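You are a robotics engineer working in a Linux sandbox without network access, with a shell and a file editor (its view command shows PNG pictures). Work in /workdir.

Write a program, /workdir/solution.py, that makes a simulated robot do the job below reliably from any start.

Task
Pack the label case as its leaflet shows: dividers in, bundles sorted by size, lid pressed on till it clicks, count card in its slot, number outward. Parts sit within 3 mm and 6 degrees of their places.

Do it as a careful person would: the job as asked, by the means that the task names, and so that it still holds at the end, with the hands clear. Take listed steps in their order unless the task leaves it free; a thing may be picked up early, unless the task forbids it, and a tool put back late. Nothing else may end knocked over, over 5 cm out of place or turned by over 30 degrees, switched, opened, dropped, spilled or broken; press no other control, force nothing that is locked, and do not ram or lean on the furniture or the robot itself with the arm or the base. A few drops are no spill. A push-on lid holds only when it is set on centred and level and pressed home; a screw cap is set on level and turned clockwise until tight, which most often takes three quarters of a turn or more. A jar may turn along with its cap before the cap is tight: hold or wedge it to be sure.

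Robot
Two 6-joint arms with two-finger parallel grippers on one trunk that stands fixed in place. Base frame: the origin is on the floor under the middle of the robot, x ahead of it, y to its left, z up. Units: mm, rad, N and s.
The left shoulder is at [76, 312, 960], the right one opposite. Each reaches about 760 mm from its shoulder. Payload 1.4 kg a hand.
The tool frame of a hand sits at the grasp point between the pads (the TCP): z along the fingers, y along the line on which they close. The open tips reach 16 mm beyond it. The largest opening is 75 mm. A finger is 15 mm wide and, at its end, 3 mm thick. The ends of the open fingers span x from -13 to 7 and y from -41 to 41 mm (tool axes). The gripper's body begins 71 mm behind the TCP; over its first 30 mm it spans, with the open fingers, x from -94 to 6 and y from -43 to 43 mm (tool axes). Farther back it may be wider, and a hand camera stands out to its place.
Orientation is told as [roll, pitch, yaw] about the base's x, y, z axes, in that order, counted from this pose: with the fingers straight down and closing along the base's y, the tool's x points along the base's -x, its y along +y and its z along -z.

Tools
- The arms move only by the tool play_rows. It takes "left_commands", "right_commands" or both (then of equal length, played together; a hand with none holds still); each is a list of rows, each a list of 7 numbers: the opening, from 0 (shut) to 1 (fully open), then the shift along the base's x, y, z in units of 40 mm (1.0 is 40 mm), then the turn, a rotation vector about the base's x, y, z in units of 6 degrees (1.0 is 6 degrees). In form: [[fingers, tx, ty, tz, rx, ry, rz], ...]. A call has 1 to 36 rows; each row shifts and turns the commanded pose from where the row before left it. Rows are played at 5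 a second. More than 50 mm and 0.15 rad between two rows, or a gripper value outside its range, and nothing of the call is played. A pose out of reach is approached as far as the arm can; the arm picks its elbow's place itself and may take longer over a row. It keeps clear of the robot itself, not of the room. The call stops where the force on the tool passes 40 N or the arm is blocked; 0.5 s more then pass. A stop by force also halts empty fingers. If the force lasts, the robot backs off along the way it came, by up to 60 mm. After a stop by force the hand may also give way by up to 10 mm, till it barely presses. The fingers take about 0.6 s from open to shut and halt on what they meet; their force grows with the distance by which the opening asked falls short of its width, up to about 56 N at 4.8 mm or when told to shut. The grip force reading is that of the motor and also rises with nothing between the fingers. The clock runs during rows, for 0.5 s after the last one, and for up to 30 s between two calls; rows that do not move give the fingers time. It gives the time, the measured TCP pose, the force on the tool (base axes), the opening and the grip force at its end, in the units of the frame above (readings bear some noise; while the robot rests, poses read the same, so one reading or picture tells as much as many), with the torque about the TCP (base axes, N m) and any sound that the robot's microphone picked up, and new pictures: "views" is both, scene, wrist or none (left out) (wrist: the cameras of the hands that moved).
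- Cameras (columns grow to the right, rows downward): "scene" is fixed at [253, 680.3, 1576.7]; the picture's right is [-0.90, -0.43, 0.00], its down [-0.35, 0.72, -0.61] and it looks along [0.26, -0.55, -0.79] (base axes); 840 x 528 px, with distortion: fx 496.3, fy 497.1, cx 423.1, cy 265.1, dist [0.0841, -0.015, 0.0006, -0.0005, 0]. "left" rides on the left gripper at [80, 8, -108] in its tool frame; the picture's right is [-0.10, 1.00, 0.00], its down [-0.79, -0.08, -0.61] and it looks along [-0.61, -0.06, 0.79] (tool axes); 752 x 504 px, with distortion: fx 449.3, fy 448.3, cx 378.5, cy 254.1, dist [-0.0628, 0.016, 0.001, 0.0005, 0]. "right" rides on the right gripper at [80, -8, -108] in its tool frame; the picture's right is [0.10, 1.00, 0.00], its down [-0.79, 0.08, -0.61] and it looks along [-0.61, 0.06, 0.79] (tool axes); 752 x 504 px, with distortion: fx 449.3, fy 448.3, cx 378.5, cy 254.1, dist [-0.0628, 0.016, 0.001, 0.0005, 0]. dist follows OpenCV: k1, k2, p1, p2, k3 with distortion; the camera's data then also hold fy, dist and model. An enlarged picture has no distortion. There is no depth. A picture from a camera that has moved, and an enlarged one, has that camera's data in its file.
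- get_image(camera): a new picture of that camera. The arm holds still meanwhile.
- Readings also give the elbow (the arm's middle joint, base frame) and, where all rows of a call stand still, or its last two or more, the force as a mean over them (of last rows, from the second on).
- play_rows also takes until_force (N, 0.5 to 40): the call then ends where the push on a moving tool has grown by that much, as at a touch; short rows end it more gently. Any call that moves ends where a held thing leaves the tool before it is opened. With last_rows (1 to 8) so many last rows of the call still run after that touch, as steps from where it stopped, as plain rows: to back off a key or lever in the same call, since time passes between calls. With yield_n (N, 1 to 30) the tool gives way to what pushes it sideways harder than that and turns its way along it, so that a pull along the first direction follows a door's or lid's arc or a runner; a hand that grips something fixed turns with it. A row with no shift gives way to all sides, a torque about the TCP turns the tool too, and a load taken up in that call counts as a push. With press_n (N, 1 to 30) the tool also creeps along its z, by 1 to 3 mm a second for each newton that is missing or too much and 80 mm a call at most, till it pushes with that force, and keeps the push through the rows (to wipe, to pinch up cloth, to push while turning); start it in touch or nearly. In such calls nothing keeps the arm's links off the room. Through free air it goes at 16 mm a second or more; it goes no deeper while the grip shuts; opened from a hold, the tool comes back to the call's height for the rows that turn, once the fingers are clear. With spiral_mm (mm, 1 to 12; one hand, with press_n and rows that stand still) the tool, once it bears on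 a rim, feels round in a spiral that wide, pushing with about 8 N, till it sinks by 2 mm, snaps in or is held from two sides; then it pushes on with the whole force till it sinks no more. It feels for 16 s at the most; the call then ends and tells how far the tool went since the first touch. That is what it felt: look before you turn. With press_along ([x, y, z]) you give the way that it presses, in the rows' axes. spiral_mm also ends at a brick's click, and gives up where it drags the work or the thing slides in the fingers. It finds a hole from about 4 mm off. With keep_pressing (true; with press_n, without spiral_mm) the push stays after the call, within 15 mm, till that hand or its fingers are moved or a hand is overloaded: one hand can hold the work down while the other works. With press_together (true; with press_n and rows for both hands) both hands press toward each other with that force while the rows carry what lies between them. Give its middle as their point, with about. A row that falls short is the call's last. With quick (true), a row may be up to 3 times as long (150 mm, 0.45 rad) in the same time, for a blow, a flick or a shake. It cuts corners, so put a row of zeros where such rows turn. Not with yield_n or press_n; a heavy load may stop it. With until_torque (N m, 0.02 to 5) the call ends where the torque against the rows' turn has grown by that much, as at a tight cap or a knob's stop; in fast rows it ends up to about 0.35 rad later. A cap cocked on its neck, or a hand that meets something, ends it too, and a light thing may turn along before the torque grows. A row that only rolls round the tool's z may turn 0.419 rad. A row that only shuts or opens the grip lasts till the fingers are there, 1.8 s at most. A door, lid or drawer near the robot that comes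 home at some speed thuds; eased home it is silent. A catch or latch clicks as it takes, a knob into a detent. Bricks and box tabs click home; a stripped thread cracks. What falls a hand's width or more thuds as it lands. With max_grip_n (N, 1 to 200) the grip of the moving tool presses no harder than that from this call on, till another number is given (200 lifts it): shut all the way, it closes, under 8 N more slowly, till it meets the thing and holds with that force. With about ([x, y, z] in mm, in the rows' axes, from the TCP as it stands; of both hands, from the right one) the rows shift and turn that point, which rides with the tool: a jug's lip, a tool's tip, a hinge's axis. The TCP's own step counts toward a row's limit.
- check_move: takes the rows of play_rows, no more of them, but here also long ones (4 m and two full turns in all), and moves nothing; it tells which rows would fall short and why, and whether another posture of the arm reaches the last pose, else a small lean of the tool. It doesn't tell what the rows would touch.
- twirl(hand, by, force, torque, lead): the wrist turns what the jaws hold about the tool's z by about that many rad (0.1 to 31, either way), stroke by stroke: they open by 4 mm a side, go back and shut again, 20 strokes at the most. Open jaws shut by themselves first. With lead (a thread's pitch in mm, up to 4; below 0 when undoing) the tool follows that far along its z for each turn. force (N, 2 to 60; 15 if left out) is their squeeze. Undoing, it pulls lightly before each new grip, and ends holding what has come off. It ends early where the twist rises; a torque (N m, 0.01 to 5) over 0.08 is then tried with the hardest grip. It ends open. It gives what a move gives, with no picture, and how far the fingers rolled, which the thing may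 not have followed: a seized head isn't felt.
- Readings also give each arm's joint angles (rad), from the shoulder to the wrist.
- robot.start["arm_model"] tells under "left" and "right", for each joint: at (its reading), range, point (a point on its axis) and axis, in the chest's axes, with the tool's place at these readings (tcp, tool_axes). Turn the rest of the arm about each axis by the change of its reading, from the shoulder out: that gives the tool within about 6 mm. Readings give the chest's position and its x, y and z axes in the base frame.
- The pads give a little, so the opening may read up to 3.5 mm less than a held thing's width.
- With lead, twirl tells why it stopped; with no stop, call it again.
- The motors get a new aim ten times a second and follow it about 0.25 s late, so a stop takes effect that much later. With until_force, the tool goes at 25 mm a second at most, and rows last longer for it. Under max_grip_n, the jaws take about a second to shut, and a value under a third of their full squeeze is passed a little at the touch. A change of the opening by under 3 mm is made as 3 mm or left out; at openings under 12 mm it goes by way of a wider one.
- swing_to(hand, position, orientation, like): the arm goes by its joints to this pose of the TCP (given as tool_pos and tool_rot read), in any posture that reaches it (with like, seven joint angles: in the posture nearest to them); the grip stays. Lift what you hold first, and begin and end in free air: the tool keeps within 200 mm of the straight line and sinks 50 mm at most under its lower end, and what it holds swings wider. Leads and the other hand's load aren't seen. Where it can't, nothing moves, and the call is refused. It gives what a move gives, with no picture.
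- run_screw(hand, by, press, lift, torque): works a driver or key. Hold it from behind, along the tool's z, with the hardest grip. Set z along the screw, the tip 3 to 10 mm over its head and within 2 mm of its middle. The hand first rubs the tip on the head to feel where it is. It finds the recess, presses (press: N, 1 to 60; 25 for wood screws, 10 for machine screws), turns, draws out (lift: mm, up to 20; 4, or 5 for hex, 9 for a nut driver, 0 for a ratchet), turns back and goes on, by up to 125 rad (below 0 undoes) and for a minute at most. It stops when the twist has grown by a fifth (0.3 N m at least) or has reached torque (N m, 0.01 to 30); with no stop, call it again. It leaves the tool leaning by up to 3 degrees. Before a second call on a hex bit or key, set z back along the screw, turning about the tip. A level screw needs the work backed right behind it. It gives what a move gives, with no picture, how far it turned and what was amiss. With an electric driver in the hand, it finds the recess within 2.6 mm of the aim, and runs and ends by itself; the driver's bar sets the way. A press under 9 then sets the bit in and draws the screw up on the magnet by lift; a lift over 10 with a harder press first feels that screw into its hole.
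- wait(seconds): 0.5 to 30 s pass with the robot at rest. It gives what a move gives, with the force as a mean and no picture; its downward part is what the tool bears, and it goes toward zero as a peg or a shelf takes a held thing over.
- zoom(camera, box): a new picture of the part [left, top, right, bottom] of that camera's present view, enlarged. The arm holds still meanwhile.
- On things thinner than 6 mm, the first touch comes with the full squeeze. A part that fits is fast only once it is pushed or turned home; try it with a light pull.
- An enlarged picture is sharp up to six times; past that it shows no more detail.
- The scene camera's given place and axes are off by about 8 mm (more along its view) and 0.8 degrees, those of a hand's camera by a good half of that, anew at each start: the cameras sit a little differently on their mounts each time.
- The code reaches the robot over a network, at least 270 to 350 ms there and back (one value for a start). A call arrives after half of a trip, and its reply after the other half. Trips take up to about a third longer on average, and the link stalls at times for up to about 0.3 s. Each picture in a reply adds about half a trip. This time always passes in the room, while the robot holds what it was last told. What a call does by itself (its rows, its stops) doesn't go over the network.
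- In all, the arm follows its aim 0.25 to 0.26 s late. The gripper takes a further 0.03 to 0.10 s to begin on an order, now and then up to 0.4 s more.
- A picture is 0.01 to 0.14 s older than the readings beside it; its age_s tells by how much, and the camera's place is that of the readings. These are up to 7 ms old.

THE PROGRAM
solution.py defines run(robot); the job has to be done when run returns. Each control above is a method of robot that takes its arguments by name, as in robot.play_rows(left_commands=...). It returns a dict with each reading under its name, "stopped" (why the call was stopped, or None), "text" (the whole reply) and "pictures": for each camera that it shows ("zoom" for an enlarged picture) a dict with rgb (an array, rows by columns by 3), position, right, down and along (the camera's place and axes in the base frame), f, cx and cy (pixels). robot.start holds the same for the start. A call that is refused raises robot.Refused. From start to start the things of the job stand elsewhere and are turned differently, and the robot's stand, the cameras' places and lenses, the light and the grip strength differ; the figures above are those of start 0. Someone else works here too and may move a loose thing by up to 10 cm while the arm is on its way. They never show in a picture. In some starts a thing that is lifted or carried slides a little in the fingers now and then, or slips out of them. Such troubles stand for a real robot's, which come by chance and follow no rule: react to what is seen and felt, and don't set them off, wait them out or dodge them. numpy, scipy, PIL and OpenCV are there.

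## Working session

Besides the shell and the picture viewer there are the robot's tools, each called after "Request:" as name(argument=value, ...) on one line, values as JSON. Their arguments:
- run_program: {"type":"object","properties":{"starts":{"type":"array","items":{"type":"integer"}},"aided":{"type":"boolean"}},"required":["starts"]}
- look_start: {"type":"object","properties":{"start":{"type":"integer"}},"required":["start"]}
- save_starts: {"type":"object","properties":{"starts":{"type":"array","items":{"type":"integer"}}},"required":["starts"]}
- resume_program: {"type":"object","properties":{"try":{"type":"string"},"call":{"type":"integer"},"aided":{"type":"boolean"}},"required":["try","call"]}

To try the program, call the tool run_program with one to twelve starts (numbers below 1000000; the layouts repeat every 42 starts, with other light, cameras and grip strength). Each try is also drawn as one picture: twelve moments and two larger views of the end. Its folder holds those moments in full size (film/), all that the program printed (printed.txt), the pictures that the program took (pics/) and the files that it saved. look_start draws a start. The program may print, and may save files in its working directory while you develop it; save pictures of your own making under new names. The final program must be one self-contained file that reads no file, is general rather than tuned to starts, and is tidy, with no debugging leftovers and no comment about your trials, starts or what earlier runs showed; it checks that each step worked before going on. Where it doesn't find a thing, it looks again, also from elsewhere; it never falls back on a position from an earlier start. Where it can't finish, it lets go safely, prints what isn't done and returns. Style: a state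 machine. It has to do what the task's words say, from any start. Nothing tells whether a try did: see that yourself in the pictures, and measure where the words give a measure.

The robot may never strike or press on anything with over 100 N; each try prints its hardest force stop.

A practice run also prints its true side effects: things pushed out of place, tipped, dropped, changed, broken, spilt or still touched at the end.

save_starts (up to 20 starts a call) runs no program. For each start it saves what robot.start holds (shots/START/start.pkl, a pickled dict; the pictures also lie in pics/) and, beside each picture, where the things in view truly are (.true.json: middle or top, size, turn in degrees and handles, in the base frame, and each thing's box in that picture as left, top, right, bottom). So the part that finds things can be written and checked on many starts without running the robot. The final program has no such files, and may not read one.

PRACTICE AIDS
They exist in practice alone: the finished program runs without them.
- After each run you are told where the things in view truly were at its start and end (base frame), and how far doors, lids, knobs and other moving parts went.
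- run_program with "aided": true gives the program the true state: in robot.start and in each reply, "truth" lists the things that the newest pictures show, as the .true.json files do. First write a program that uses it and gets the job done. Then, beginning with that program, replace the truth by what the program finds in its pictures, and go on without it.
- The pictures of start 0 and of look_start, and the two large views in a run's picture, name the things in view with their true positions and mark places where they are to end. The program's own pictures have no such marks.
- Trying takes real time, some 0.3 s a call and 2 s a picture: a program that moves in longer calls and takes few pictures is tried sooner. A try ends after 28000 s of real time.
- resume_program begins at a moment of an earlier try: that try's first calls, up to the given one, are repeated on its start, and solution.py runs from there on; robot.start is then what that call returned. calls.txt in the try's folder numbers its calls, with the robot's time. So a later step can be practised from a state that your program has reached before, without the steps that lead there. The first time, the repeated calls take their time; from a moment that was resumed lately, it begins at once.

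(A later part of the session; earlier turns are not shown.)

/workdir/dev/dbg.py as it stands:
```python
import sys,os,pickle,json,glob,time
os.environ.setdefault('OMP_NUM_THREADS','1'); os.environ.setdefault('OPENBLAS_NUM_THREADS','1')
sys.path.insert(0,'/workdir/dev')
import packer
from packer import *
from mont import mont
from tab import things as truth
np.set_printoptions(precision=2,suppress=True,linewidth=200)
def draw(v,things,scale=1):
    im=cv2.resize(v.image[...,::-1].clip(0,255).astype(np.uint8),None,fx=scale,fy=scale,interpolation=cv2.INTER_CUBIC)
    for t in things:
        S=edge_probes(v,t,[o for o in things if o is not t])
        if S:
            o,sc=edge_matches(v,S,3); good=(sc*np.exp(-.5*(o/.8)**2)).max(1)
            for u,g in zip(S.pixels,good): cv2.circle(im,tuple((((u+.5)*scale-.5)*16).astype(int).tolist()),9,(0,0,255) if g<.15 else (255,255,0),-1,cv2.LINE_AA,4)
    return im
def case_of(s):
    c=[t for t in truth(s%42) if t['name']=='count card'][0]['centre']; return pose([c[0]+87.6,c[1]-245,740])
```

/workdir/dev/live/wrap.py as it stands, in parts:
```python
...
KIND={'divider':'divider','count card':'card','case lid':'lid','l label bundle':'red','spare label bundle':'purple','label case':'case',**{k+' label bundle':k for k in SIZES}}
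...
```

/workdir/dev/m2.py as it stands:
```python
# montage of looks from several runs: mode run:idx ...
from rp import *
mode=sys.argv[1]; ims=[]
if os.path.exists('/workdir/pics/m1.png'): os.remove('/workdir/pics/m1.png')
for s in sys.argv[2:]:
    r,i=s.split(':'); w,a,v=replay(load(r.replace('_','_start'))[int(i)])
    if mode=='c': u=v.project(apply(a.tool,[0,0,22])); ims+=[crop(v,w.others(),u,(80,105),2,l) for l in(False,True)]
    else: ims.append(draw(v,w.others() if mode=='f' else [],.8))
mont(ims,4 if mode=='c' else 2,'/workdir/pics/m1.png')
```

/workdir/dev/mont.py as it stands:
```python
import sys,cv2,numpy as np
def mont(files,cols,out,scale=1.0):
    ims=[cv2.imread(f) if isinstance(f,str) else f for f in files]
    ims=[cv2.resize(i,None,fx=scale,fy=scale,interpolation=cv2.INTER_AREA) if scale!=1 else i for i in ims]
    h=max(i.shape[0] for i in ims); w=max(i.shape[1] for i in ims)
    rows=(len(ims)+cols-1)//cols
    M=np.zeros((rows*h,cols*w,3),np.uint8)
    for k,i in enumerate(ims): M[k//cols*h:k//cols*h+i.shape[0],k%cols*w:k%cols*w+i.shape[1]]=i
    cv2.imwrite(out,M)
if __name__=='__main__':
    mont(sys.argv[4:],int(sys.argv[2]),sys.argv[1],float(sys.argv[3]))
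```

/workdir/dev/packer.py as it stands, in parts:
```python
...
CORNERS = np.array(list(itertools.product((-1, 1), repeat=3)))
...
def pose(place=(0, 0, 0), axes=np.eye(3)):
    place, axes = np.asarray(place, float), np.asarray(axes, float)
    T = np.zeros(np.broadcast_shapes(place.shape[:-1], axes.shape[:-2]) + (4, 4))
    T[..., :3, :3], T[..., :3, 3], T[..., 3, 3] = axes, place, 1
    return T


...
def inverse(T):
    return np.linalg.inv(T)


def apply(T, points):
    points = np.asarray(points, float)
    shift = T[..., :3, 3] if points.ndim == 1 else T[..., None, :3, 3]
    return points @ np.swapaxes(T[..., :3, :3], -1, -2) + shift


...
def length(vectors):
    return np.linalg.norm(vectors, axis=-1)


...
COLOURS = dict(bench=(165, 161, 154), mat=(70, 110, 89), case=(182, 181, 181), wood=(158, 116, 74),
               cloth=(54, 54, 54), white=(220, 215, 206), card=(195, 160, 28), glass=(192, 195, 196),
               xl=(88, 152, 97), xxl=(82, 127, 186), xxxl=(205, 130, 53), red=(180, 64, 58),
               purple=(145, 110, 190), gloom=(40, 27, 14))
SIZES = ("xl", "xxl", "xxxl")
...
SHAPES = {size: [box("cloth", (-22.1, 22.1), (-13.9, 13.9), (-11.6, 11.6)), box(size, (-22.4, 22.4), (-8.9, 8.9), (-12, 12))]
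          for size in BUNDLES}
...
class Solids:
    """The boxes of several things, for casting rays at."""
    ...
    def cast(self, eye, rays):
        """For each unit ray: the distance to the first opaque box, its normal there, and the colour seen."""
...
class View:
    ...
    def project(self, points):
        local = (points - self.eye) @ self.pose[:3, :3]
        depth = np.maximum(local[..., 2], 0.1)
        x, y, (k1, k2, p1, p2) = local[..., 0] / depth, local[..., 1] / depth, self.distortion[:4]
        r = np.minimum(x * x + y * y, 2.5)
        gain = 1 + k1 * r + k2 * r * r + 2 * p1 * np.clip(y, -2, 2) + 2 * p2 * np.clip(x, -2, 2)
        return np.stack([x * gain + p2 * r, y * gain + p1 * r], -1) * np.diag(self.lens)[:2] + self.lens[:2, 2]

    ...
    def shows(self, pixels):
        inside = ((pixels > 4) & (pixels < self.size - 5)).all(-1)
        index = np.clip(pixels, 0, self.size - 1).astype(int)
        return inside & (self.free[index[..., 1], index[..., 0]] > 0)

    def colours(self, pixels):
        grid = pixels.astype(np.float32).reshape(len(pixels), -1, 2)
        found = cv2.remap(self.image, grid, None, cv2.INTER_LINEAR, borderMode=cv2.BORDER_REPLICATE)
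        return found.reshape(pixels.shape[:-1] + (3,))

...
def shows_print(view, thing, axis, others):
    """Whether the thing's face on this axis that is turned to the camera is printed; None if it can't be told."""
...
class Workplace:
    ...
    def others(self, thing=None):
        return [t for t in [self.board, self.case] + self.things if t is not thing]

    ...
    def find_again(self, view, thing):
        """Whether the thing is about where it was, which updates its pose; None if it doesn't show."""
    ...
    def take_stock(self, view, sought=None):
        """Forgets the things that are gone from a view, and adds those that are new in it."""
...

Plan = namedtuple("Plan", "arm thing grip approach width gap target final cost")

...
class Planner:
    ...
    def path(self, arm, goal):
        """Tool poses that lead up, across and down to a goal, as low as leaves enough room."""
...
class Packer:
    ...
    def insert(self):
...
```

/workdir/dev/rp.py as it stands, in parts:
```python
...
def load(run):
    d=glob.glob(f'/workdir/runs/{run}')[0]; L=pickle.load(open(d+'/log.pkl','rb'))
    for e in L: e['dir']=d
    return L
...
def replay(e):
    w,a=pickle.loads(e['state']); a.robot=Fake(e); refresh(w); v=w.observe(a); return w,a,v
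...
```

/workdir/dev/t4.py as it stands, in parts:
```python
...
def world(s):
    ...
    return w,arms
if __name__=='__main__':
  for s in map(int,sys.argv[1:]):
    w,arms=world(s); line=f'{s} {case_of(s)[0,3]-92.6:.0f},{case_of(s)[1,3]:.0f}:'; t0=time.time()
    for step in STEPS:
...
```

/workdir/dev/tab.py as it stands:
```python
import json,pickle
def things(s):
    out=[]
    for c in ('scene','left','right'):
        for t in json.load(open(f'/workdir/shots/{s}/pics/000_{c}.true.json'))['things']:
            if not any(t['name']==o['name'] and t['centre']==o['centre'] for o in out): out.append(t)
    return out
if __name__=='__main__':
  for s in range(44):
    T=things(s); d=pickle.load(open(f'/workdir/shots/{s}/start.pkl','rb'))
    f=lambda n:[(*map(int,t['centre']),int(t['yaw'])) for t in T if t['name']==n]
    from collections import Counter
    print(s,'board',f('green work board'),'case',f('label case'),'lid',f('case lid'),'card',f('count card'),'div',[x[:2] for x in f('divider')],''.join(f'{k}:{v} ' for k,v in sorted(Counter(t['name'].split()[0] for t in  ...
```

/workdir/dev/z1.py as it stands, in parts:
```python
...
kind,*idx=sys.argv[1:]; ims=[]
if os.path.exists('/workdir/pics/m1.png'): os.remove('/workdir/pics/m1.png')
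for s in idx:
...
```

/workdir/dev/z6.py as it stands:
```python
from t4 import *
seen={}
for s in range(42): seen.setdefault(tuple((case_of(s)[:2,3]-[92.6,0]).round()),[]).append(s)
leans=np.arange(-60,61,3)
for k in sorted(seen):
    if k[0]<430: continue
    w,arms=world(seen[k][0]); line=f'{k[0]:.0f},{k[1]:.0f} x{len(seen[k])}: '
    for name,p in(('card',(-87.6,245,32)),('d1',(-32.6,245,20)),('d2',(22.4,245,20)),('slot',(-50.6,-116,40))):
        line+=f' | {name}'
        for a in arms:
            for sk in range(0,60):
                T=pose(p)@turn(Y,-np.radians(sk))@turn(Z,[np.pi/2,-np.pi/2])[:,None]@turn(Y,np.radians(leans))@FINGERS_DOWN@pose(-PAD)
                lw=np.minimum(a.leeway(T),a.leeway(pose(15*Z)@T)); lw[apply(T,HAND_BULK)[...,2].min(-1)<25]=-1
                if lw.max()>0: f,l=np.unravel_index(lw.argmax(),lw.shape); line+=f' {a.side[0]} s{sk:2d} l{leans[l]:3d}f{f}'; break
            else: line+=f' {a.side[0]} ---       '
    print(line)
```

```bash
cd /workdir; echo $PYTHONPATH; (python3 dev/t4.py 0 2 3 5 12 25 27 > /tmp/a.txt &  python3 dev/t4.py 34 6 11 15 19 20 21 > /tmp/b.txt; wait); cat /tmp/a.txt /tmp/b.txt; python3 dev/z6.py
```

```text
0 535,0: d=L30s6t4 d=L30L42s11t4 x2=L33 x2=L51 x3=L36 x3=L39 x3=R20R45 x4=R39 x4=R36 x4=R33 x4=R36 l=L45 c=#FAIL# 14s
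2 535,-100: d=#FAIL# d=#FAIL# x2=L45 x2=R48 x3=R39 x3=R36 x3=R42 x4=R30 x4=R27 x4=R27 x4=R42 l=R33 c=R51s6 3s
3 535,50: d=L30s6 d=L27L39s6 x2=L30 x2=L48 x3=L33 x3=L39 x3=R51 x4=L42 x4=R42 x4=R39 x4=R36 l=L39 c=L0L51s6t4 12s
5 585,100: d=#FAIL# d=#FAIL# x2=L36 x2=L45 x3=L39 x3=L42 x3=R33L45 x4=L48 x4=L51 x4=L54 x4=R51 l=L45 c=#FAIL# 11s
12 585,50: d=#FAIL# d=#FAIL# x2=L39 x2=L39 x3=L42 x3=R33L45 x3=R56t14L48 x4=L54 x4=R54 x4=R0R48 x4=L9R45 l=L48 c=#FAIL# 42s
25 535,-50: d=L34s11t8 d=#FAIL# x2=L39 x2=R46t14L36 x3=R45 x3=R42 x3=R39 x4=R33 x4=R30 x4=R30 x4=R27 l=R39 c=#FAIL# 10s
27 385,50: d=L0 d=L9 x2=L3 x2=R3L3 x3=L3 x3=R27 x3=R26t14L9 x4=R15 x4=R9 x4=R6 x4=L6R3 l=L6 c=L15 23s
34 535,100: d=L27s6 d=L30L33s6 x2=L27 x2=L24 x3=L27 x3=L0L30 x3=R33L33 x4=L36 x4=L39 x4=R45 x4=L48 l=L33 c=L24t4 28s
6 485,50: d=L18 d=L27s6 x2=L33 x2=L18L18 x3=L27 x3=R48 x3=L0L27 x4=L33 x4=R30 x4=R27 x4=R45 l=L27 c=L28t8 19s
11 485,0: d=L24 d=L36s11 x2=L21 x2=R0R46t14L21 x3=L27 x3=R39 x3=R33 x4=R27 x4=R24 x4=R21 x4=L0R21 l=L33 c=L0L42t4 23s
15 485,50: d=L18 d=L27s6 x2=L18 x2=L39 x3=L21 x3=L24 x3=R42 x4=L33 x4=R30 x4=R27 x4=R45 l=L27 c=L28t8 2s
19 485,-100: d=R54s6 d=L21R45s11 x2=L33 x2=R36 x3=R27 x3=R24 x3=R39 x4=R18 x4=R18 x4=R15 x4=R15 l=R21 c=R36s6 3s
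20 485,100: d=L15 d=L24s6 x2=L15 x2=R0L15 x3=L18 x3=L21 x3=L48 x4=L27 x4=L30 x4=L33 x4=L0R30 l=L21 c=L24t4 15s
21 485,100: d=L15 d=L24s6 x2=L15 x2=L15 x3=L18 x3=L21 x3=L33 x4=L27 x4=L30 x4=R33 x4=L56t14R30 l=L21 c=L24t4 8s
435,-100 x1:  | card l s 0 l-18f1 r s 0 l-54f0 | d1 l s 0 l-24f1 r s 0 l-48f0 | d2 l s 0 l-48f1 r s10 l-48f0 | slot l s 0 l-57f1 r s 0 l 42f1
435,-50 x3:  | card l s 0 l -9f1 r s 0 l-54f0 | d1 l s 0 l-15f1 r s 5 l-48f0 | d2 l s 0 l-36f1 r s24 l-45f0 | slot l s 0 l-57f1 r s 0 l-24f0
435,0 x2:  | card l s 0 l 36f0 r s 0 l-54f0 | d1 l s 0 l 30f0 r s23 l-45f0 | d2 l s 0 l-24f1 r ---        | slot l s 0 l-54f1 r s 0 l-30f0
435,50 x5:  | card l s 0 l 15f1 r s18 l-51f0 | d1 l s 0 l 12f0 r ---        | d2 l s 0 l -3f0 r ---        | slot l s 0 l-48f1 r s 0 l-36f0
485,-100 x2:  | card l s 0 l-27f1 r s 0 l-54f0 | d1 l s 0 l-42f1 r s 8 l-48f0 | d2 l s 1 l-48f1 r s27 l-45f0 | slot l s15 l-54f1 r s 0 l 27f1
485,0 x1:  | card l s 0 l 30f0 r s15 l-51f0 | d1 l s 0 l-24f1 r s44 l-42f0 | d2 l s 3 l-27f1 r ---        | slot l s 0 l-57f1 r s 0 l-42f0
485,50 x4:  | card l s 0 l  6f1 r s40 l-48f0 | d1 l s 0 l -3f0 r ---        | d2 l s 3 l-12f1 r ---        | slot l s 0 l-57f1 r s 0 l-45f0
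485,100 x3:  | card l s 0 l 24f1 r ---        | d1 l s 0 l  9f1 r ---        | d2 l s 3 l-24f0 r ---        | slot l s 0 l-51f1 r s 0 l-48f0
535,-100 x4:  | card l s 0 l-42f1 r s 2 l-54f0 | d1 l s 0 l-48f1 r s26 l-45f0 | d2 l s14 l-45f1 r s49 l-39f0 | slot l s33 l-54f1 r s 0 l-36f0
535,-50 x1:  | card l s 0 l-36f1 r s16 l-51f0 | d1 l s 1 l-42f1 r s42 l-42f0 | d2 l s14 l-33f1 r ---        | slot l s19 l-54f1 r s 0 l-51f0
535,0 x3:  | card l s 0 l 12f0 r s35 l-48f0 | d1 l s 2 l-27f1 r ---        | d2 l s14 l-24f1 r ---        | slot l s 9 l-54f1 r s 0 l-57f0
535,50 x4:  | card l s 0 l -3f0 r ---        | d1 l s 2 l-12f1 r ---        | d2 l s14 l-12f1 r ---        | slot l s 0 l-57f1 r s 0 l-57f0
535,100 x1:  | card l s 0 l  9f1 r ---        | d1 l s 2 l-24f0 r ---        | d2 l s14 l-21f0 r ---        | slot l s 0 l-57f1 r s 0 l-57f0
585,50 x1:  | card l s 2 l-12f1 r ---        | d1 l s13 l-12f1 r ---        | d2 l s26 l-12f1 r ---        | slot l s18 l-54f1 r s 9 l-54f0
585,100 x1:  | card l s 1 l-24f0 r ---        | d1 l s13 l-21f0 r ---        | d2 l s26 l-18f0 r ---        | slot l s13 l-54f1 r s10 l-54f0
```

```bash
cd /workdir; cat > dev/top.py <<'E'
from t4 import *
def top(w,arms=None,label='',k=.5):
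    im=np.full((int(520*k),int(900*k),3),200,np.uint8)
    for t in sorted(w.others(),key=lambda t:t.kind!='board'):
        for b in sorted(SHAPES[t.kind],key=lambda b:b.pose[2,3]+b.half[2]):
            c=apply(t.pose@b.pose,CORNERS*b.half); u=np.c_[(470-c[:,1])*k,(130-c[:,0])*k].round().astype(np.int32)
            cv2.fillConvexPoly(im,cv2.convexHull(u),COLOURS[b.material][::-1])
    cv2.putText(im,label,(5,18),0,.55,(0,0,0),1); return im
if __name__=='__main__':
    mont([top(world(s)[0],label=f'{s} {case_of(s)[0,3]-92.6:.0f},{case_of(s)[1,3]:.0f}',k=.4) for s in map(int,sys.argv[1:])],4,'/workdir/pics/m1.png')
E
python3 dev/top.py 0 2 3 8 25 30 32 33 34 35 37 39 40 5 12 19; python3 - <<'E'
import sys; sys.path.insert(0,'/workdir/dev')
from dbg import *
seen={}
for s in range(42):
    C=case_of(s)
    for t in truth(s):
        if 'bundle' not in t['name']: seen.setdefault(t['name'],[]).append(np.r_[np.array(t['centre'])-C[:3,3],t.get('size',[0,0,0])])
for k,v in seen.items(): v=np.array(v); print(k,len(v),v.min(0).round(),v.max(0).round())
E
```

```text
divider 84 [-33. 245.  13.   3.  46.  26.] [ 22. 245.  13.   3.  46.  26.]
count card 42 [-88. 245.  20.  44.   2.  40.] [-88. 245.  20.  44.   2.  40.]
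case lid 42 [-140.    0.   24.  294.   61.   49.] [-120.   55.   24.  294.   61.   49.]
green work board 38 [-93.   0.   0. 640. 330.  21.] [-93.   0.   0. 640. 330.  21.]
label case 18 [-15.   0.   8. 297.  91.  17.] [-15.   0.   8. 297.  91.  17.]
square mast 2 [ 19. 660. 100.  16.  16. 201.] [ 19. 660. 100.  16.  16. 201.]
small square tray 4 [-158. -490.    1.  110.  100.   22.] [-158. -490.    1.  110.  100.   22.]
thread reel 2 [-113. -380.   17.   31.   31.   55.] [-113. -380.   17.   31.   31.   55.]
```

View /workdir/pics/m1.png

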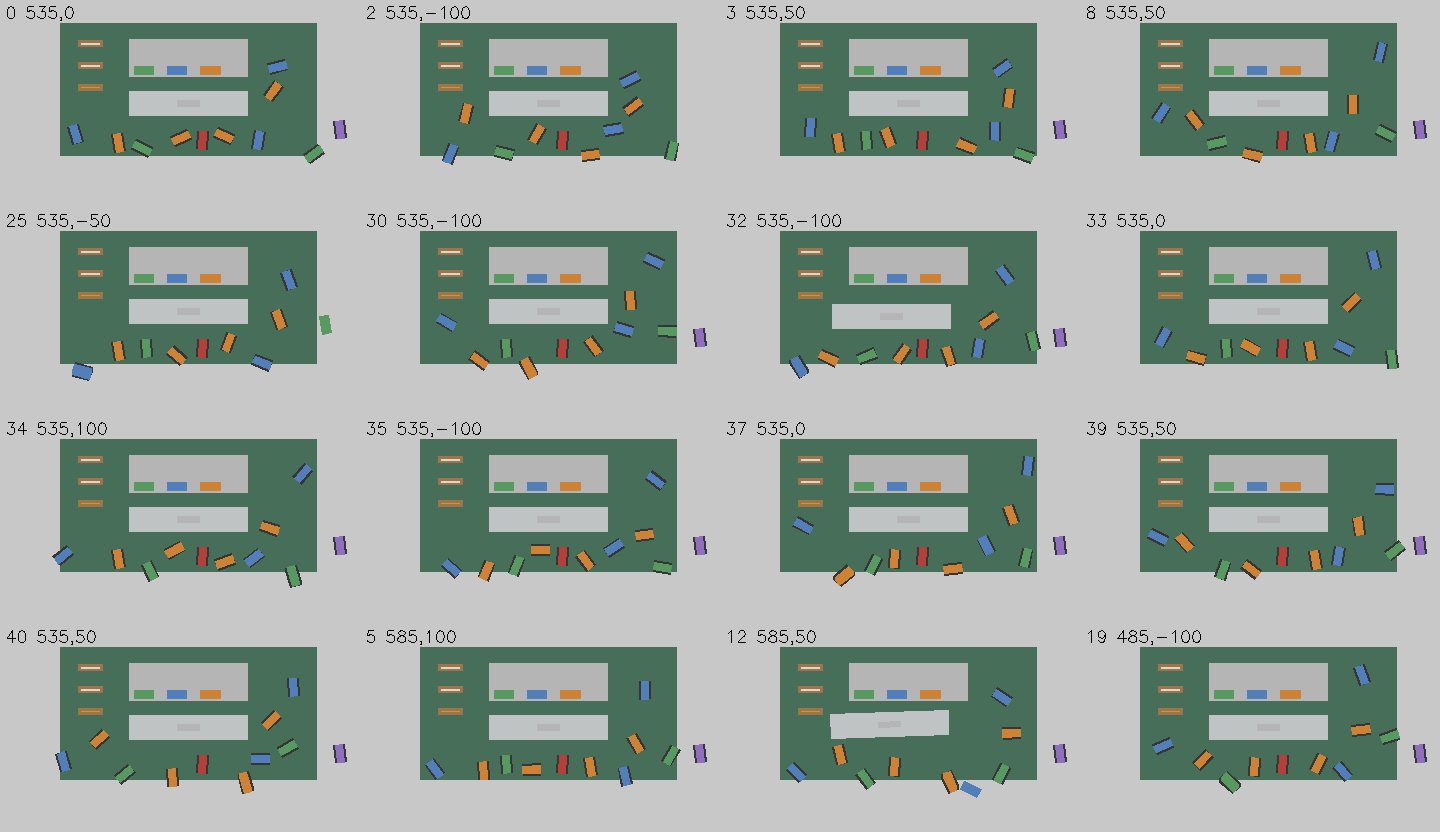

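```bash
cd /workdir; cat > dev/z9.py <<'E'
from rp import *
for d in sorted(glob.glob('runs/01[5-8]_*')):
    r=os.path.basename(d)
    try: L=load(r)
    except Exception as e: continue
    if not L or L[0]['W'] is None: print(r,len(L),'noW'); continue
    inc={}; odd={}
    for e in L:
        for u in e['truth'] or []:
            c=np.array(u['centre'])-e['W']; k=KIND.get(u['name'])
            if k in('divider','card') and c[1]<150 and c[2]<(18,25)[k=='card']: inc[k[0]+str(int(c[1]>30))]=u['tilt']
            if k in SIZES and u['tilt']>60 and e['st']=='survey': odd[k,round(c[1])]=u['tilt']
    print(r,len(L),inc,odd)
print(u)
E
python3 dev/z9.py; grep -A42 'PLAN step 11' runs/017_start62/out.txt | sed -E 's/ +/ /g; s/\[ /[/g; s/([0-9]\.[0-9])[0-9]([] ])/\1\2/g' | cut -c1-200 | tail -28
```

```text
015_start1 170 {'d1': 0, 'd0': 0, 'c0': 0} {}
015_start14 25 {'d1': 0} {}
015_start4 63 {} {}
015_start6 38 {'d1': 0} {}
016_start46 146 {'d0': 0, 'd1': 95} {}
016_start48 67 {'d1': 0} {}
016_start51 43 {} {}
016_start52 46 {} {}
016_start55 138 {'d1': 0, 'd0': 0, 'c0': 0} {}
016_start56 32 {'d1': 0} {}
016_start58 60 {'d1': 0} {}
016_start61 44 {} {}
017_start49 178 {'d1': 0, 'd0': 0, 'c0': 0} {('xl', 69): 90}
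017_start53 53 {'d1': 0, 'd0': 0} {('xl', -255): 90}
017_start57 115 {'d1': 0, 'd0': 0} {}
017_start60 126 {'d1': 0, 'd0': 0} {('xl', 124): 90}
017_start62 134 {'d1': 0, 'd0': 0, 'c0': 4} {}
017_start64 145 {'d1': 0, 'd0': 0, 'c0': 0} {}
017_start65 158 {'d1': 0, 'd0': 0, 'c0': 5} {}
017_start66 106 {'d1': 1} {}
017_start68 187 {'d1': 0, 'd0': 0} {}
017_start69 92 {'d1': 0, 'd0': 0} {}
017_start71 79 {'d1': 0, 'd0': 0} {}
017_start83 122 {'d1': 0, 'd0': 0} {}
{'name': 'label case', 'centre': [513.0, -50.0, 748.0], 'size': [297.0, 91.0, 17.0], 'yaw': -90.0, 'tilt': 0, 'foot_top_z': [740.0, 757.0]}
 #366 t572.4 l n2 g0 d [0.9 0.0 -4.8] w 55.3 58.2 F [2.2, -1.3, -0.3] 
 L116 #367 tool [-5.3 1.3 86.1] lag -0.8 case [-0.7 0.4] 0.0 b1.00/52 c0.86/554 h0.57/253 h0.59/253 off [-1.8 0.8 25.5] [0. 0.5 0.4] slide [1.5 -0.2 0.6] 0.1 ERR [1. 0.3 -1.2]
 #368 t574.3 l n1 g0 d [1.1 -0.2 0.6] w 55.3 57.6 F [-2.1, 1.3, -0.4] 
 L117 #369 tool [-3.9 0.3 86.6] lag -0.8 case [-0.8 0.0] -0.0 b1.00/51 c0.86/526 h0.22/219 h0.61/261 off [1.4 0.6 27.5] [0.3 0.0 0.9] slide [-0.7 0.2 0.0] -0.2 ERR [2.3 0.7 -0.3]
 #370 t576.3 l n1 g0 d [-1.9 -0.6 -1.3 ] w 55.3 58.2 F [6.5, -3.6, -2.6] 
 L118 #371 tool [-5.5 -0.3 82.2] lag -3.0 case [-0.8 -0.2] -0.0 b1.00/51 c0.84/578 h0.26/237 h0.52/220 off [-1.0 -0.3 22.2] [0.1 0.0 -0.9 ] slide [0.4 -0.2 0.4] -0.3 ERR [1.7 -0.7 -0.6]
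 #372 t578.3 l n1 g0 d [0.8 0.1 1.7] w 55.3 57.9 F [-6.7, 2.6, -0.2] 
 L119 #373 tool [-3.8 -0.5 87.5] lag 0.2 case [-0.7 0.2 ] 0.0 b1.00/52 c0.87/521 h0.26/222 h0.59/255 off [0.7 -1.1 27.4] [-0.0 0.1 -0.5 ] slide [0.3 -0.2 0.6 ] -0.1 ERR [1.6 0. -1.4]
 #374 t580.2 l n1 g0 d [-0.1 0.9 -0.2] w 55.3 58.7 F [5.0, -2.2, -2.0] 
 L120 #375 tool [-6.0 0.5 84.2] lag -1.6 case [-0.8 0.3] 0.0 b1.00/52 c0.87/571 h0.52/219 h0.53/221 off [-2.6 -0.2 23.6] [-0.4 0.7 0.3] slide [1.5 -0.2 0.6 ] 0.2 ERR [1.1 0.2 -1.2]
 #376 t582.6 l n4 g0 d [0.8 -0.2 -12.2 ] w 55.3 58.3 F [-0.1, -0.9, 0.0] 
 L121 #377 tool [-3.6 -0.0 75.8] lag 1.0 case [-0.9 -0.2] 0.0 b1.00/50 c0.89/595 h0.22/213 h0.55/216 off [1.8 -0.1 15.8] [0.0 -0.1 -0.3] slide [0.0 -0.2 0.6] 0.1 ERR [2.5 -0.4 -0.9]
 #378 t584.5 l n1 g0 d [-1.9 -0.4 -1.8] w 55.3 57.8 F [6.9, -3.3, -2.6] 
 L122 #379 tool [-6.3 0.1 70.1] lag -1.7 case [-0.8 -0.9] -0.0 b1.00/49 c0.88/636 h0.28/139 h0.48/161 off [-1.4 1.1 10.1 ] [0.0 0.1 -0.0] slide [0.1 0.0 0.6 ] -0.0 ERR [2.3 -0.8 -0.7]
 #380 t586.4 l n1 g0 d [0.3 -1.2 1.1] w 55.3 58.3 F [1.9, -0.2, -1.1] 
 L123 #381 tool [-6.5 -0.4 70.2] lag -2.1 case [-0.9 -1.3] -0.0 b1.00/49 c0.88/636 h0.24/141 h0.48/161 off [-0.9 1.2 11.1] [0.1 -0.1 1.2] slide [-0.6 0.2 0. ] -0.2 ERR [2.6 -1.1 0.3]
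 #382 t588.4 l n1 g0 d [-0.4 -0.5 -0.2] w 55.3 57.8 F [1.6, -1.5, -0.8] 
 L124 #383 tool [-6.3 -0.8 71.1] lag -0.7 case [-1.0 -1.5] -0.0 b1.00/49 c0.88/635 h0.22/138 h0.44/140 off [-0.6 0.8 11.9] [0.1 -0.1 0.1] slide [-0.6 0.0 0.0] -0.2 ERR [2.9 -1.7 0.2]
 #384 t590.2 l n1 g0 d [-0.1 -0.0 0.3] w 55.3 57.9 F [0.9, -0.5, -1.3] 
 L125 #385 tool [-6.2 -1.0 71.2] lag -0.7 case [-1. -1.6] -0.0 b1.00/48 c0.88/636 h0.24/140 h0.43/143 off [-0.5 0.7 12.1] [-0.0 -0.1 -0.0] slide [-0.6 0.1 -0.0] -0.2 ERR [2. -1.9 0.3]
 #386 t592.1 l n1 g0 d [0.1 -0.2 -2.9] w 55.3 58.5 F [-6.6, 4.3, -0.2] 
 #387 t593.2 l n1 g0 d [-0. -0. -3.0] w 55.3 58.1 F [0.9, 0.1, 0.3] 
 #388 t594.2 l n1 g0 d [-0. -0. -3.] w 55.3 57.4 F [-2.3, -0.3, 0.4] 
 #389 t595.3 l n1 g0 d [-0. -0. -3.0] w 55.3 58.1 F [1.9, -0.6, -1.6] 
 #390 t596.4 l n1 g0 d [-0. -0. -3.0] w 55.3 57.8 F [4.4, -1.4, 0.1] 
 #391 t597.5 l n1 g0 d [-0. -0. -1.7] w 55.3 57.9 F [4.1, -1.8, 3.6] 
 L126 #392 tool [-2.5 -1.9 60.5] lag 4.5 case [-0.8 -1.6] -0.0 b1.00/45 c0.90/605 h0.49/222 h0.65/144 off [2.2 -0.2 1.7] [-0.0 -0.6 -0.0] slide [0.0 0.0 -0.7] -0.3 ERR [2. -0.9 -0.1]
== press #392 real 1037 cpu 50
```

```bash
cd /workdir; python3 dev/m2.py f 017_62:117 017_62:121
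```

```text
(no output)
```

View /workdir/pics/m1.png

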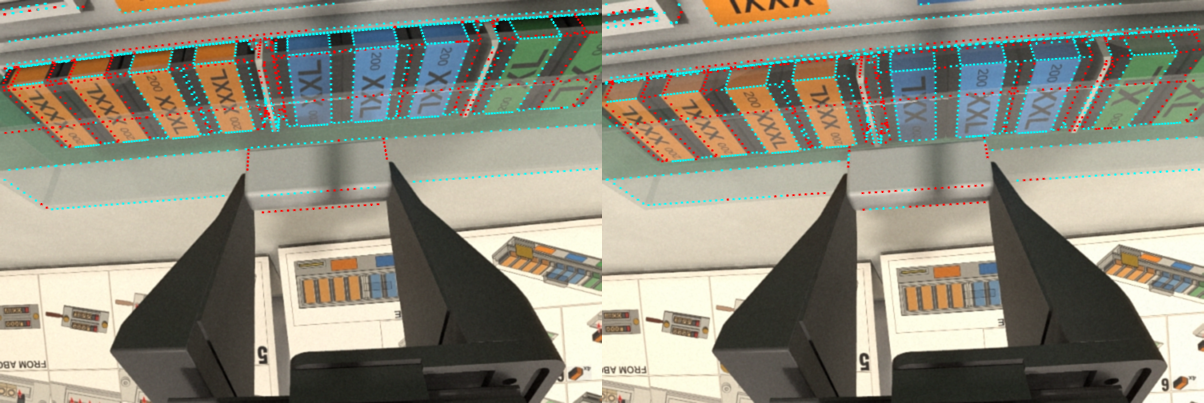

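```bash
cd /workdir; python3 - <<'E'
import sys; sys.path.insert(0,'/workdir/dev')
from rp import *
for s in (7,11,18,12,17,21,25):
    C=case_of(s); print(s,[(t['name'][:4],(np.array(t['centre'])-C[:3,3]).round().tolist(),t['tilt'],[k for k in t if k not in('name','centre','size','yaw','tilt','foot_top_z','box')]) for t in truth(s) if 'bundle' in t['name'] and (t['tilt']>30 or len(t)>7)])
for r in('017_start49','017_start53'):
    L=load(r); seen=set()
    for i,e in enumerate(L):
        for u in e['truth'] or []:
            if KIND.get(u['name'])=='xl' and u['centre'][2]<758:
                key=(tuple(((np.array(u['centre'])-e['W'])[:2]/20).round()),u['tilt']//30)
                if key not in seen: seen.add(key); print(r,i,(np.array(u['centre'])-e['W']).round(),{k:v for k,v in u.items() if k not in('name','centre')})
E
grep PLAN runs/017_start49/out.txt | cut -c1-170 | sed -n 3,8p;  grep PLAN runs/017_start53/out.txt | cut -c1-170 | sed -n 3,8p
```

```text
7 [('xl l', [-284.0, 69.0, 4.0], 90, [])]
11 [('xl l', [-285.0, -255.0, 4.0], 90, [])]
18 [('xl l', [-280.0, 124.0, 4.0], 90, [])]
12 [('xxl ', [-283.0, -156.0, 4.0], 90, [])]
17 [('xl l', [-180.0, -347.0, 4.0], 90, [])]
21 [('xxxl', [-283.0, 44.0, 4.0], 90, [])]
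25 [('xl l', [-161.0, -343.0, 4.0], 90, [])]
017_start49 0 [-284.   69.    4.] {'size': [28.0, 45.0, 24.0], 'yaw': 27.0, 'tilt': 90, 'foot_top_z': [730.0, 758.0]}
017_start49 0 [-235. -269.   12.] {'size': [28.0, 45.0, 24.0], 'yaw': 99.0, 'tilt': 0, 'foot_top_z': [740.0, 764.0]}
017_start49 26 [-208.  110.   12.] {'size': [28.0, 45.0, 24.0], 'yaw': 130.0, 'tilt': 1, 'foot_top_z': [740.0, 764.0]}
017_start49 38 [-1. 96. 16.] {'size': [28.0, 45.0, 24.0], 'yaw': 90.0, 'tilt': 0, 'foot_top_z': [744.0, 768.0]}
017_start49 42 [-184.  190.   15.] {'size': [28.0, 45.0, 24.0], 'yaw': -90.0, 'tilt': 167, 'foot_top_z': [740.0, 770.0]}
017_start49 43 [-183.  193.   12.] {'size': [28.0, 45.0, 24.0], 'yaw': -90.0, 'tilt': 180, 'foot_top_z': [740.0, 764.0]}
017_start49 53 [-184.  185.   14.] {'size': [28.0, 45.0, 24.0], 'yaw': -14.0, 'tilt': 90, 'foot_top_z': [740.0, 768.0]}
017_start49 58 [-184.  190.   15.] {'size': [28.0, 45.0, 24.0], 'yaw': -90.0, 'tilt': 13, 'foot_top_z': [741.0, 770.0]}
017_start49 70 [ -2. 125.  16.] {'size': [28.0, 45.0, 24.0], 'yaw': -90.0, 'tilt': 0, 'foot_top_z': [744.0, 768.0]}
017_start53 0 [-220.  105.   12.] {'size': [28.0, 45.0, 24.0], 'yaw': -85.0, 'tilt': 0, 'foot_top_z': [740.0, 764.0]}
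017_start53 2 [-285. -255.    4.] {'size': [28.0, 45.0, 24.0], 'yaw': 164.0, 'tilt': 90, 'foot_top_z': [730.0, 758.0]}
017_start53 31 [-1. 97. 16.] {'size': [28.0, 45.0, 24.0], 'yaw': -90.0, 'tilt': 0, 'foot_top_z': [744.0, 768.0]}
017_start53 38 [-163.  213.   16.] {'size': [28.0, 45.0, 24.0], 'yaw': -150.0, 'tilt': 164, 'foot_top_z': [740.0, 771.0]}
017_start53 39 [-166.  211.   12.] {'size': [28.0, 45.0, 24.0], 'yaw': -150.0, 'tilt': 180, 'foot_top_z': [740.0, 764.0]}
017_start53 48 [  0. 124.  16.] {'size': [28.0, 45.0, 24.0], 'yaw': -90.0, 'tilt': 180, 'foot_top_z': [744.0, 768.0]}
PLAN step 2 xl at [-234. -269.   12.] right w 27.8 gap 7.0 final False cost 5.58 grip [0. 0. 0.] skew 0 target [-207.  111.   12.] [ 0.  0. 40.]
PLAN step 2 xl at [-208.  110.   12.] left w 27.8 gap 7.0 final True cost 2.05 grip [  0. -15.   0.] skew 0 target [-0. 97. 16.] [ 0.  0. -0.]
PLAN step 3 xl at [-283.   69.    4.] left w 44.8 gap 7.0 final False cost 6.49 grip [  0. -70. -90.] skew 0 target [-184.  187.   15.] [14.  0.  0.]
PLAN step 3 xl at [-183.  193.   12.] left w 27.8 gap 7.0 final True cost 1.25 grip [  0. -12.   0.] skew 0 target [  0. 125.  16.] [0. 0. 0.]
PLAN step 3 xl at [-183.  192.   12.] left w 44.8 gap 7.0 final False cost 11.25 grip [180.  40.  90.] skew 0 target [-184.  187.   16.] [-104.    0.  -20.]
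PLAN step 3 xl at [-183.  186.   14.] left w 44.8 gap 7.0 final False cost 6.28 grip [  0. -70. -90.] skew 0 target [-185.  187.   15.] [14.  0.  0.]
PLAN step 1 divider at [ 22. 245.  13.] left w 2.4 gap 3.5 final True cost 5.35 grip [  0. -33.   0.] skew 11 target [ -0. -20.  17.] [ 0.  0. -0.]
PLAN step 1 divider at [ 22. 245.  13.] left w 2.4 gap 7.0 final True cost 4.00 grip [  0. -30.   0.] skew 6 target [  0. -19.  17.] [-4.  0.  0.]
PLAN step 2 xl at [-220.  105.   12.] left w 27.8 gap 7.0 final True cost 2.23 grip [  0. -21.   0.] skew 0 target [ 0. 97. 16.] [ 0.  0. -0.]
PLAN step 3 xl at [-285. -256.    4.] right w 44.8 gap 7.0 final False cost 6.02 grip [  0. -60. -90.] skew 0 target [-163.  214.   15.] [ 14.   0. 120.]
PLAN step 3 xl at [-167.  211.   12.] left w 44.8 gap 7.0 final False cost 10.66 grip [180.  40.  90.] skew 0 target [-163.  214.   16.] [-104.    0.  160.]
PLAN step 3 xl at [-168.  211.   12.] left w 27.8 gap 7.0 final True cost 0.98 grip [  0. -18. 180.] skew 0 target [  0. 125.  16.] [  0.   0. 180.]
```

```bash
cd /workdir; cat > dev/p1.py <<'E'
# dataset of rectified bundle faces
from rp import *
D=[]
for d in sorted(glob.glob('runs/01[5-7]_*')):
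    r=os.path.basename(d); L=load(r)
    for i,e in enumerate(L):
        if e['st'] not in('survey','approach','verify','search'): continue
        tl={}
        if not(r in('017_start49','017_start53','017_start60') or i%4==0): continue
        try: w,a,v=replay(e)
        except Exception as x: continue
        if e['st']=='survey': w.take_stock(v)
        for t in w.things:
            if t.kind not in SIZES or t.packed or not v.shows(v.project(t.middle)) or length(t.middle-v.eye)>400: continue
            u=[u for u in e['truth'] if KIND.get(u['name'])==t.kind and length(np.array(u['centre'])-e['W']-t.middle)<8]
            if not u or not w.find_again(v,t): continue
            eye=apply(inverse(t.pose),v.eye); side=np.sign(eye[2])*12
            g=np.moveaxis(np.mgrid[-14:14.1:.5,-26:26.1:.5],0,-1)[...,::-1]; P=apply(t.pose,np.dstack([g,np.full(g.shape[:2],side)]).reshape(-1,3)); px=v.project(P); s=P-v.eye
            sh=v.shows(px)&(Solids(w.others(t)).cast(v.eye,s/length(s)[:,None])[0]>length(s))
            D.append(dict(r=r,i=i,kind=t.kind,tilt=u[0]['tilt'],cos=(abs(eye[2])-12)/length(eye),dist=length(eye),im=v.colours(px).reshape(g.shape[:2]+(3,)),sh=sh.reshape(g.shape[:2]),old=shows_print(v,t,2,w.others(t)),n=t.pose[:3,2]*np.sign(side)))
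pickle.dump(D,open('dev/faces.pkl','wb')); print(len(D))
E
python3 dev/p1.py; python3 - <<'E'
import sys; sys.path.insert(0,'/workdir/dev')
from dbg import *
D=pickle.load(open('dev/faces.pkl','rb')); ims=[]
for d in D:
    if d['tilt']>60 or d['old'] is False:
        im=d['im'][...,::-1].astype(np.uint8).copy(); im[~d['sh']]//=3; im=np.vstack([cv2.resize(im,None,fx=1.5,fy=1.5),np.full((16,170,3),255,np.uint8)]); cv2.putText(im,f"{d['r'][9:]}:{d['i']} t{d['tilt']} c{d['cos']:.2f} {d['dist']:.0f} {d['old']}",(0,98),0,.36,(0,0,0)); ims.append(im)
print(len(ims)); mont(ims[:48],8,'pics/m1.png')
E
```

```text
375Traceback (most recent call last):
  File "<stdin>", line 6, in <module>
    return _nx.concatenate(arrs, 0, dtype=dtype, casting=casting)
           ~~~~~~~~~~~~~~~^^^^^^^^^^^^^^^^^^^^^^^^^^^^^^^^^^^^^^^
ValueError: all the input array dimensions except for the concatenation axis must match exactly, but along dimension 1, the array at index 0 has size 158 and the array at index 1 has size 170
```

View /workdir/pics/m1.png

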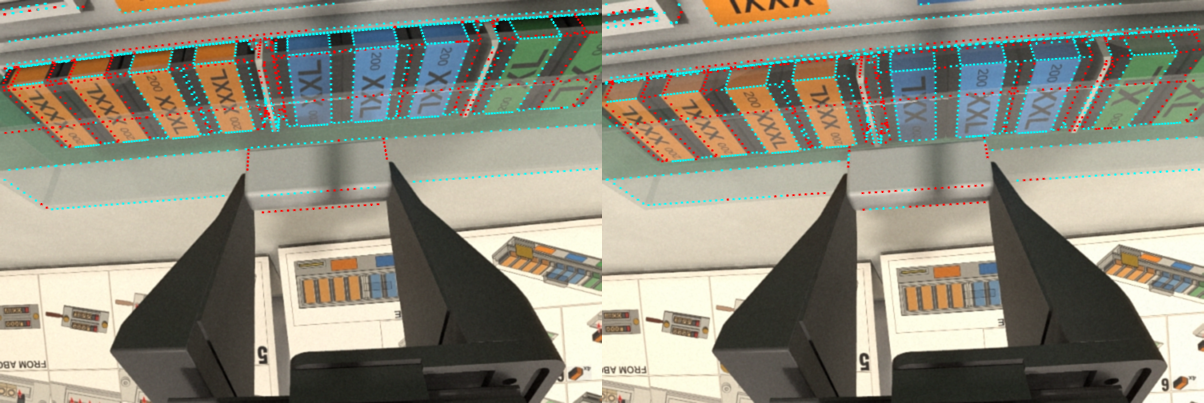

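```bash
cd /workdir; rm pics/m1.png; python3 - <<'E'
import sys; sys.path.insert(0,'/workdir/dev')
from dbg import *
D=pickle.load(open('dev/faces.pkl','rb')); ims=[]
for d in D:
    if d['tilt']>60 or d['old'] is False:
        im=d['im'][...,::-1].astype(np.uint8).copy(); im[~d['sh']]//=3; im=np.vstack([cv2.resize(im,(170,86)),np.full((16,170,3),255,np.uint8)]); cv2.putText(im,f"{d['r'][9:]}:{d['i']} t{d['tilt']} c{d['cos']:.2f} {d['dist']:.0f} {d['old']}",(0,98),0,.33,(0,0,0)); ims.append(im)
print(len(ims)); mont(ims[:48],8,'pics/m1.png')
E
```

```text
27
```

View /workdir/pics/m1.png

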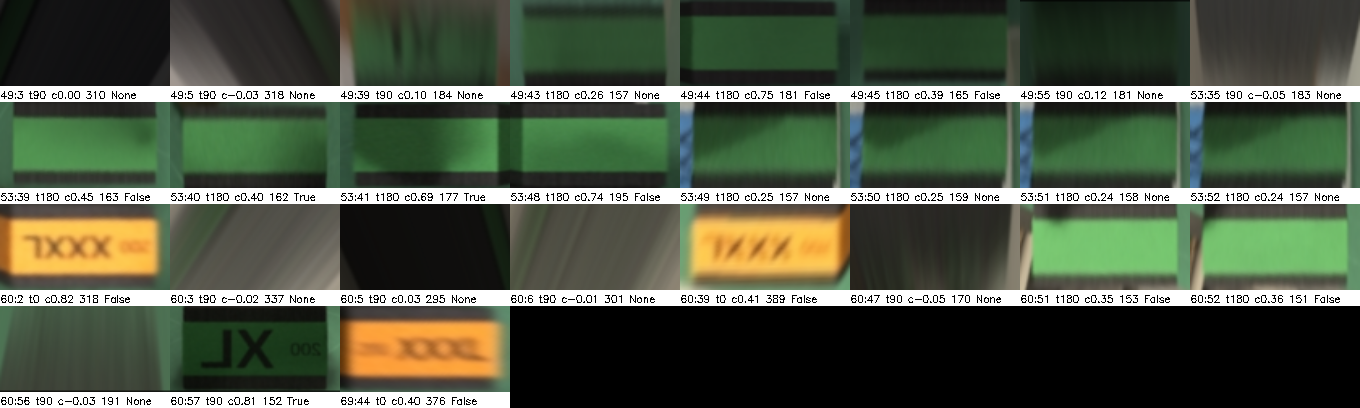

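```bash
cd /workdir; python3 - <<'E'
import sys; sys.path.insert(0,'/workdir/dev')
from dbg import *
D=pickle.load(open('dev/faces.pkl','rb')); P=[];N=[]
for d in D:
    im=d['im'][20:37:2,16:89:2]; sh=d['sh'][20:37:2,16:89:2]
    if d['cos']<.2 or sh.mean()<.7 or 60<d['tilt']<120: continue
    g=np.log(im.mean(2)+5).astype(np.float32); g[~sh]=0
    bh=cv2.morphologyEx(g,cv2.MORPH_BLACKHAT,np.ones((1,9))); f=np.percentile(bh[sh],90)
    (P if d['tilt']<60 else N).append((round(float(f),3),round(float(d['cos']),2),int(d['dist']),d['kind'],round(float(sh.mean()),1)))
print(len(P),sorted(P)[:14]); print(sorted(N)[-5:])
E
```

```text
315 [(0.09, 0.2, 199, 'xxxl', 1.0), (0.142, 0.33, 360, 'xxxl', 1.0), (0.147, 0.4, 375, 'xxxl', 1.0), (0.149, 0.21, 305, 'xxxl', 1.0), (0.184, 0.31, 206, 'xxxl', 1.0), (0.2, 0.25, 391, 'xxxl', 1.0), (0.201, 0.27, 162, 'xxxl', 1.0), (0.211, 0.28, 162, 'xxxl', 1.0), (0.233, 0.41, 388, 'xxxl', 1.0), (0.234, 0.28, 162, 'xxxl', 1.0), (0.24, 0.72, 351, 'xxxl', 1.0), (0.241, 0.68, 380, 'xxxl', 1.0), (0.248, 0.28, 160, 'xxxl', 1.0), (0.249, 0.69, 379, 'xxxl', 1.0)]
[(0.022, 0.25, 158, 'xl', 1.0), (0.026, 0.25, 156, 'xl', 1.0), (0.031, 0.24, 157, 'xl', 1.0), (0.032, 0.69, 176, 'xl', 1.0), (0.033, 0.4, 161, 'xl', 1.0)]
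```

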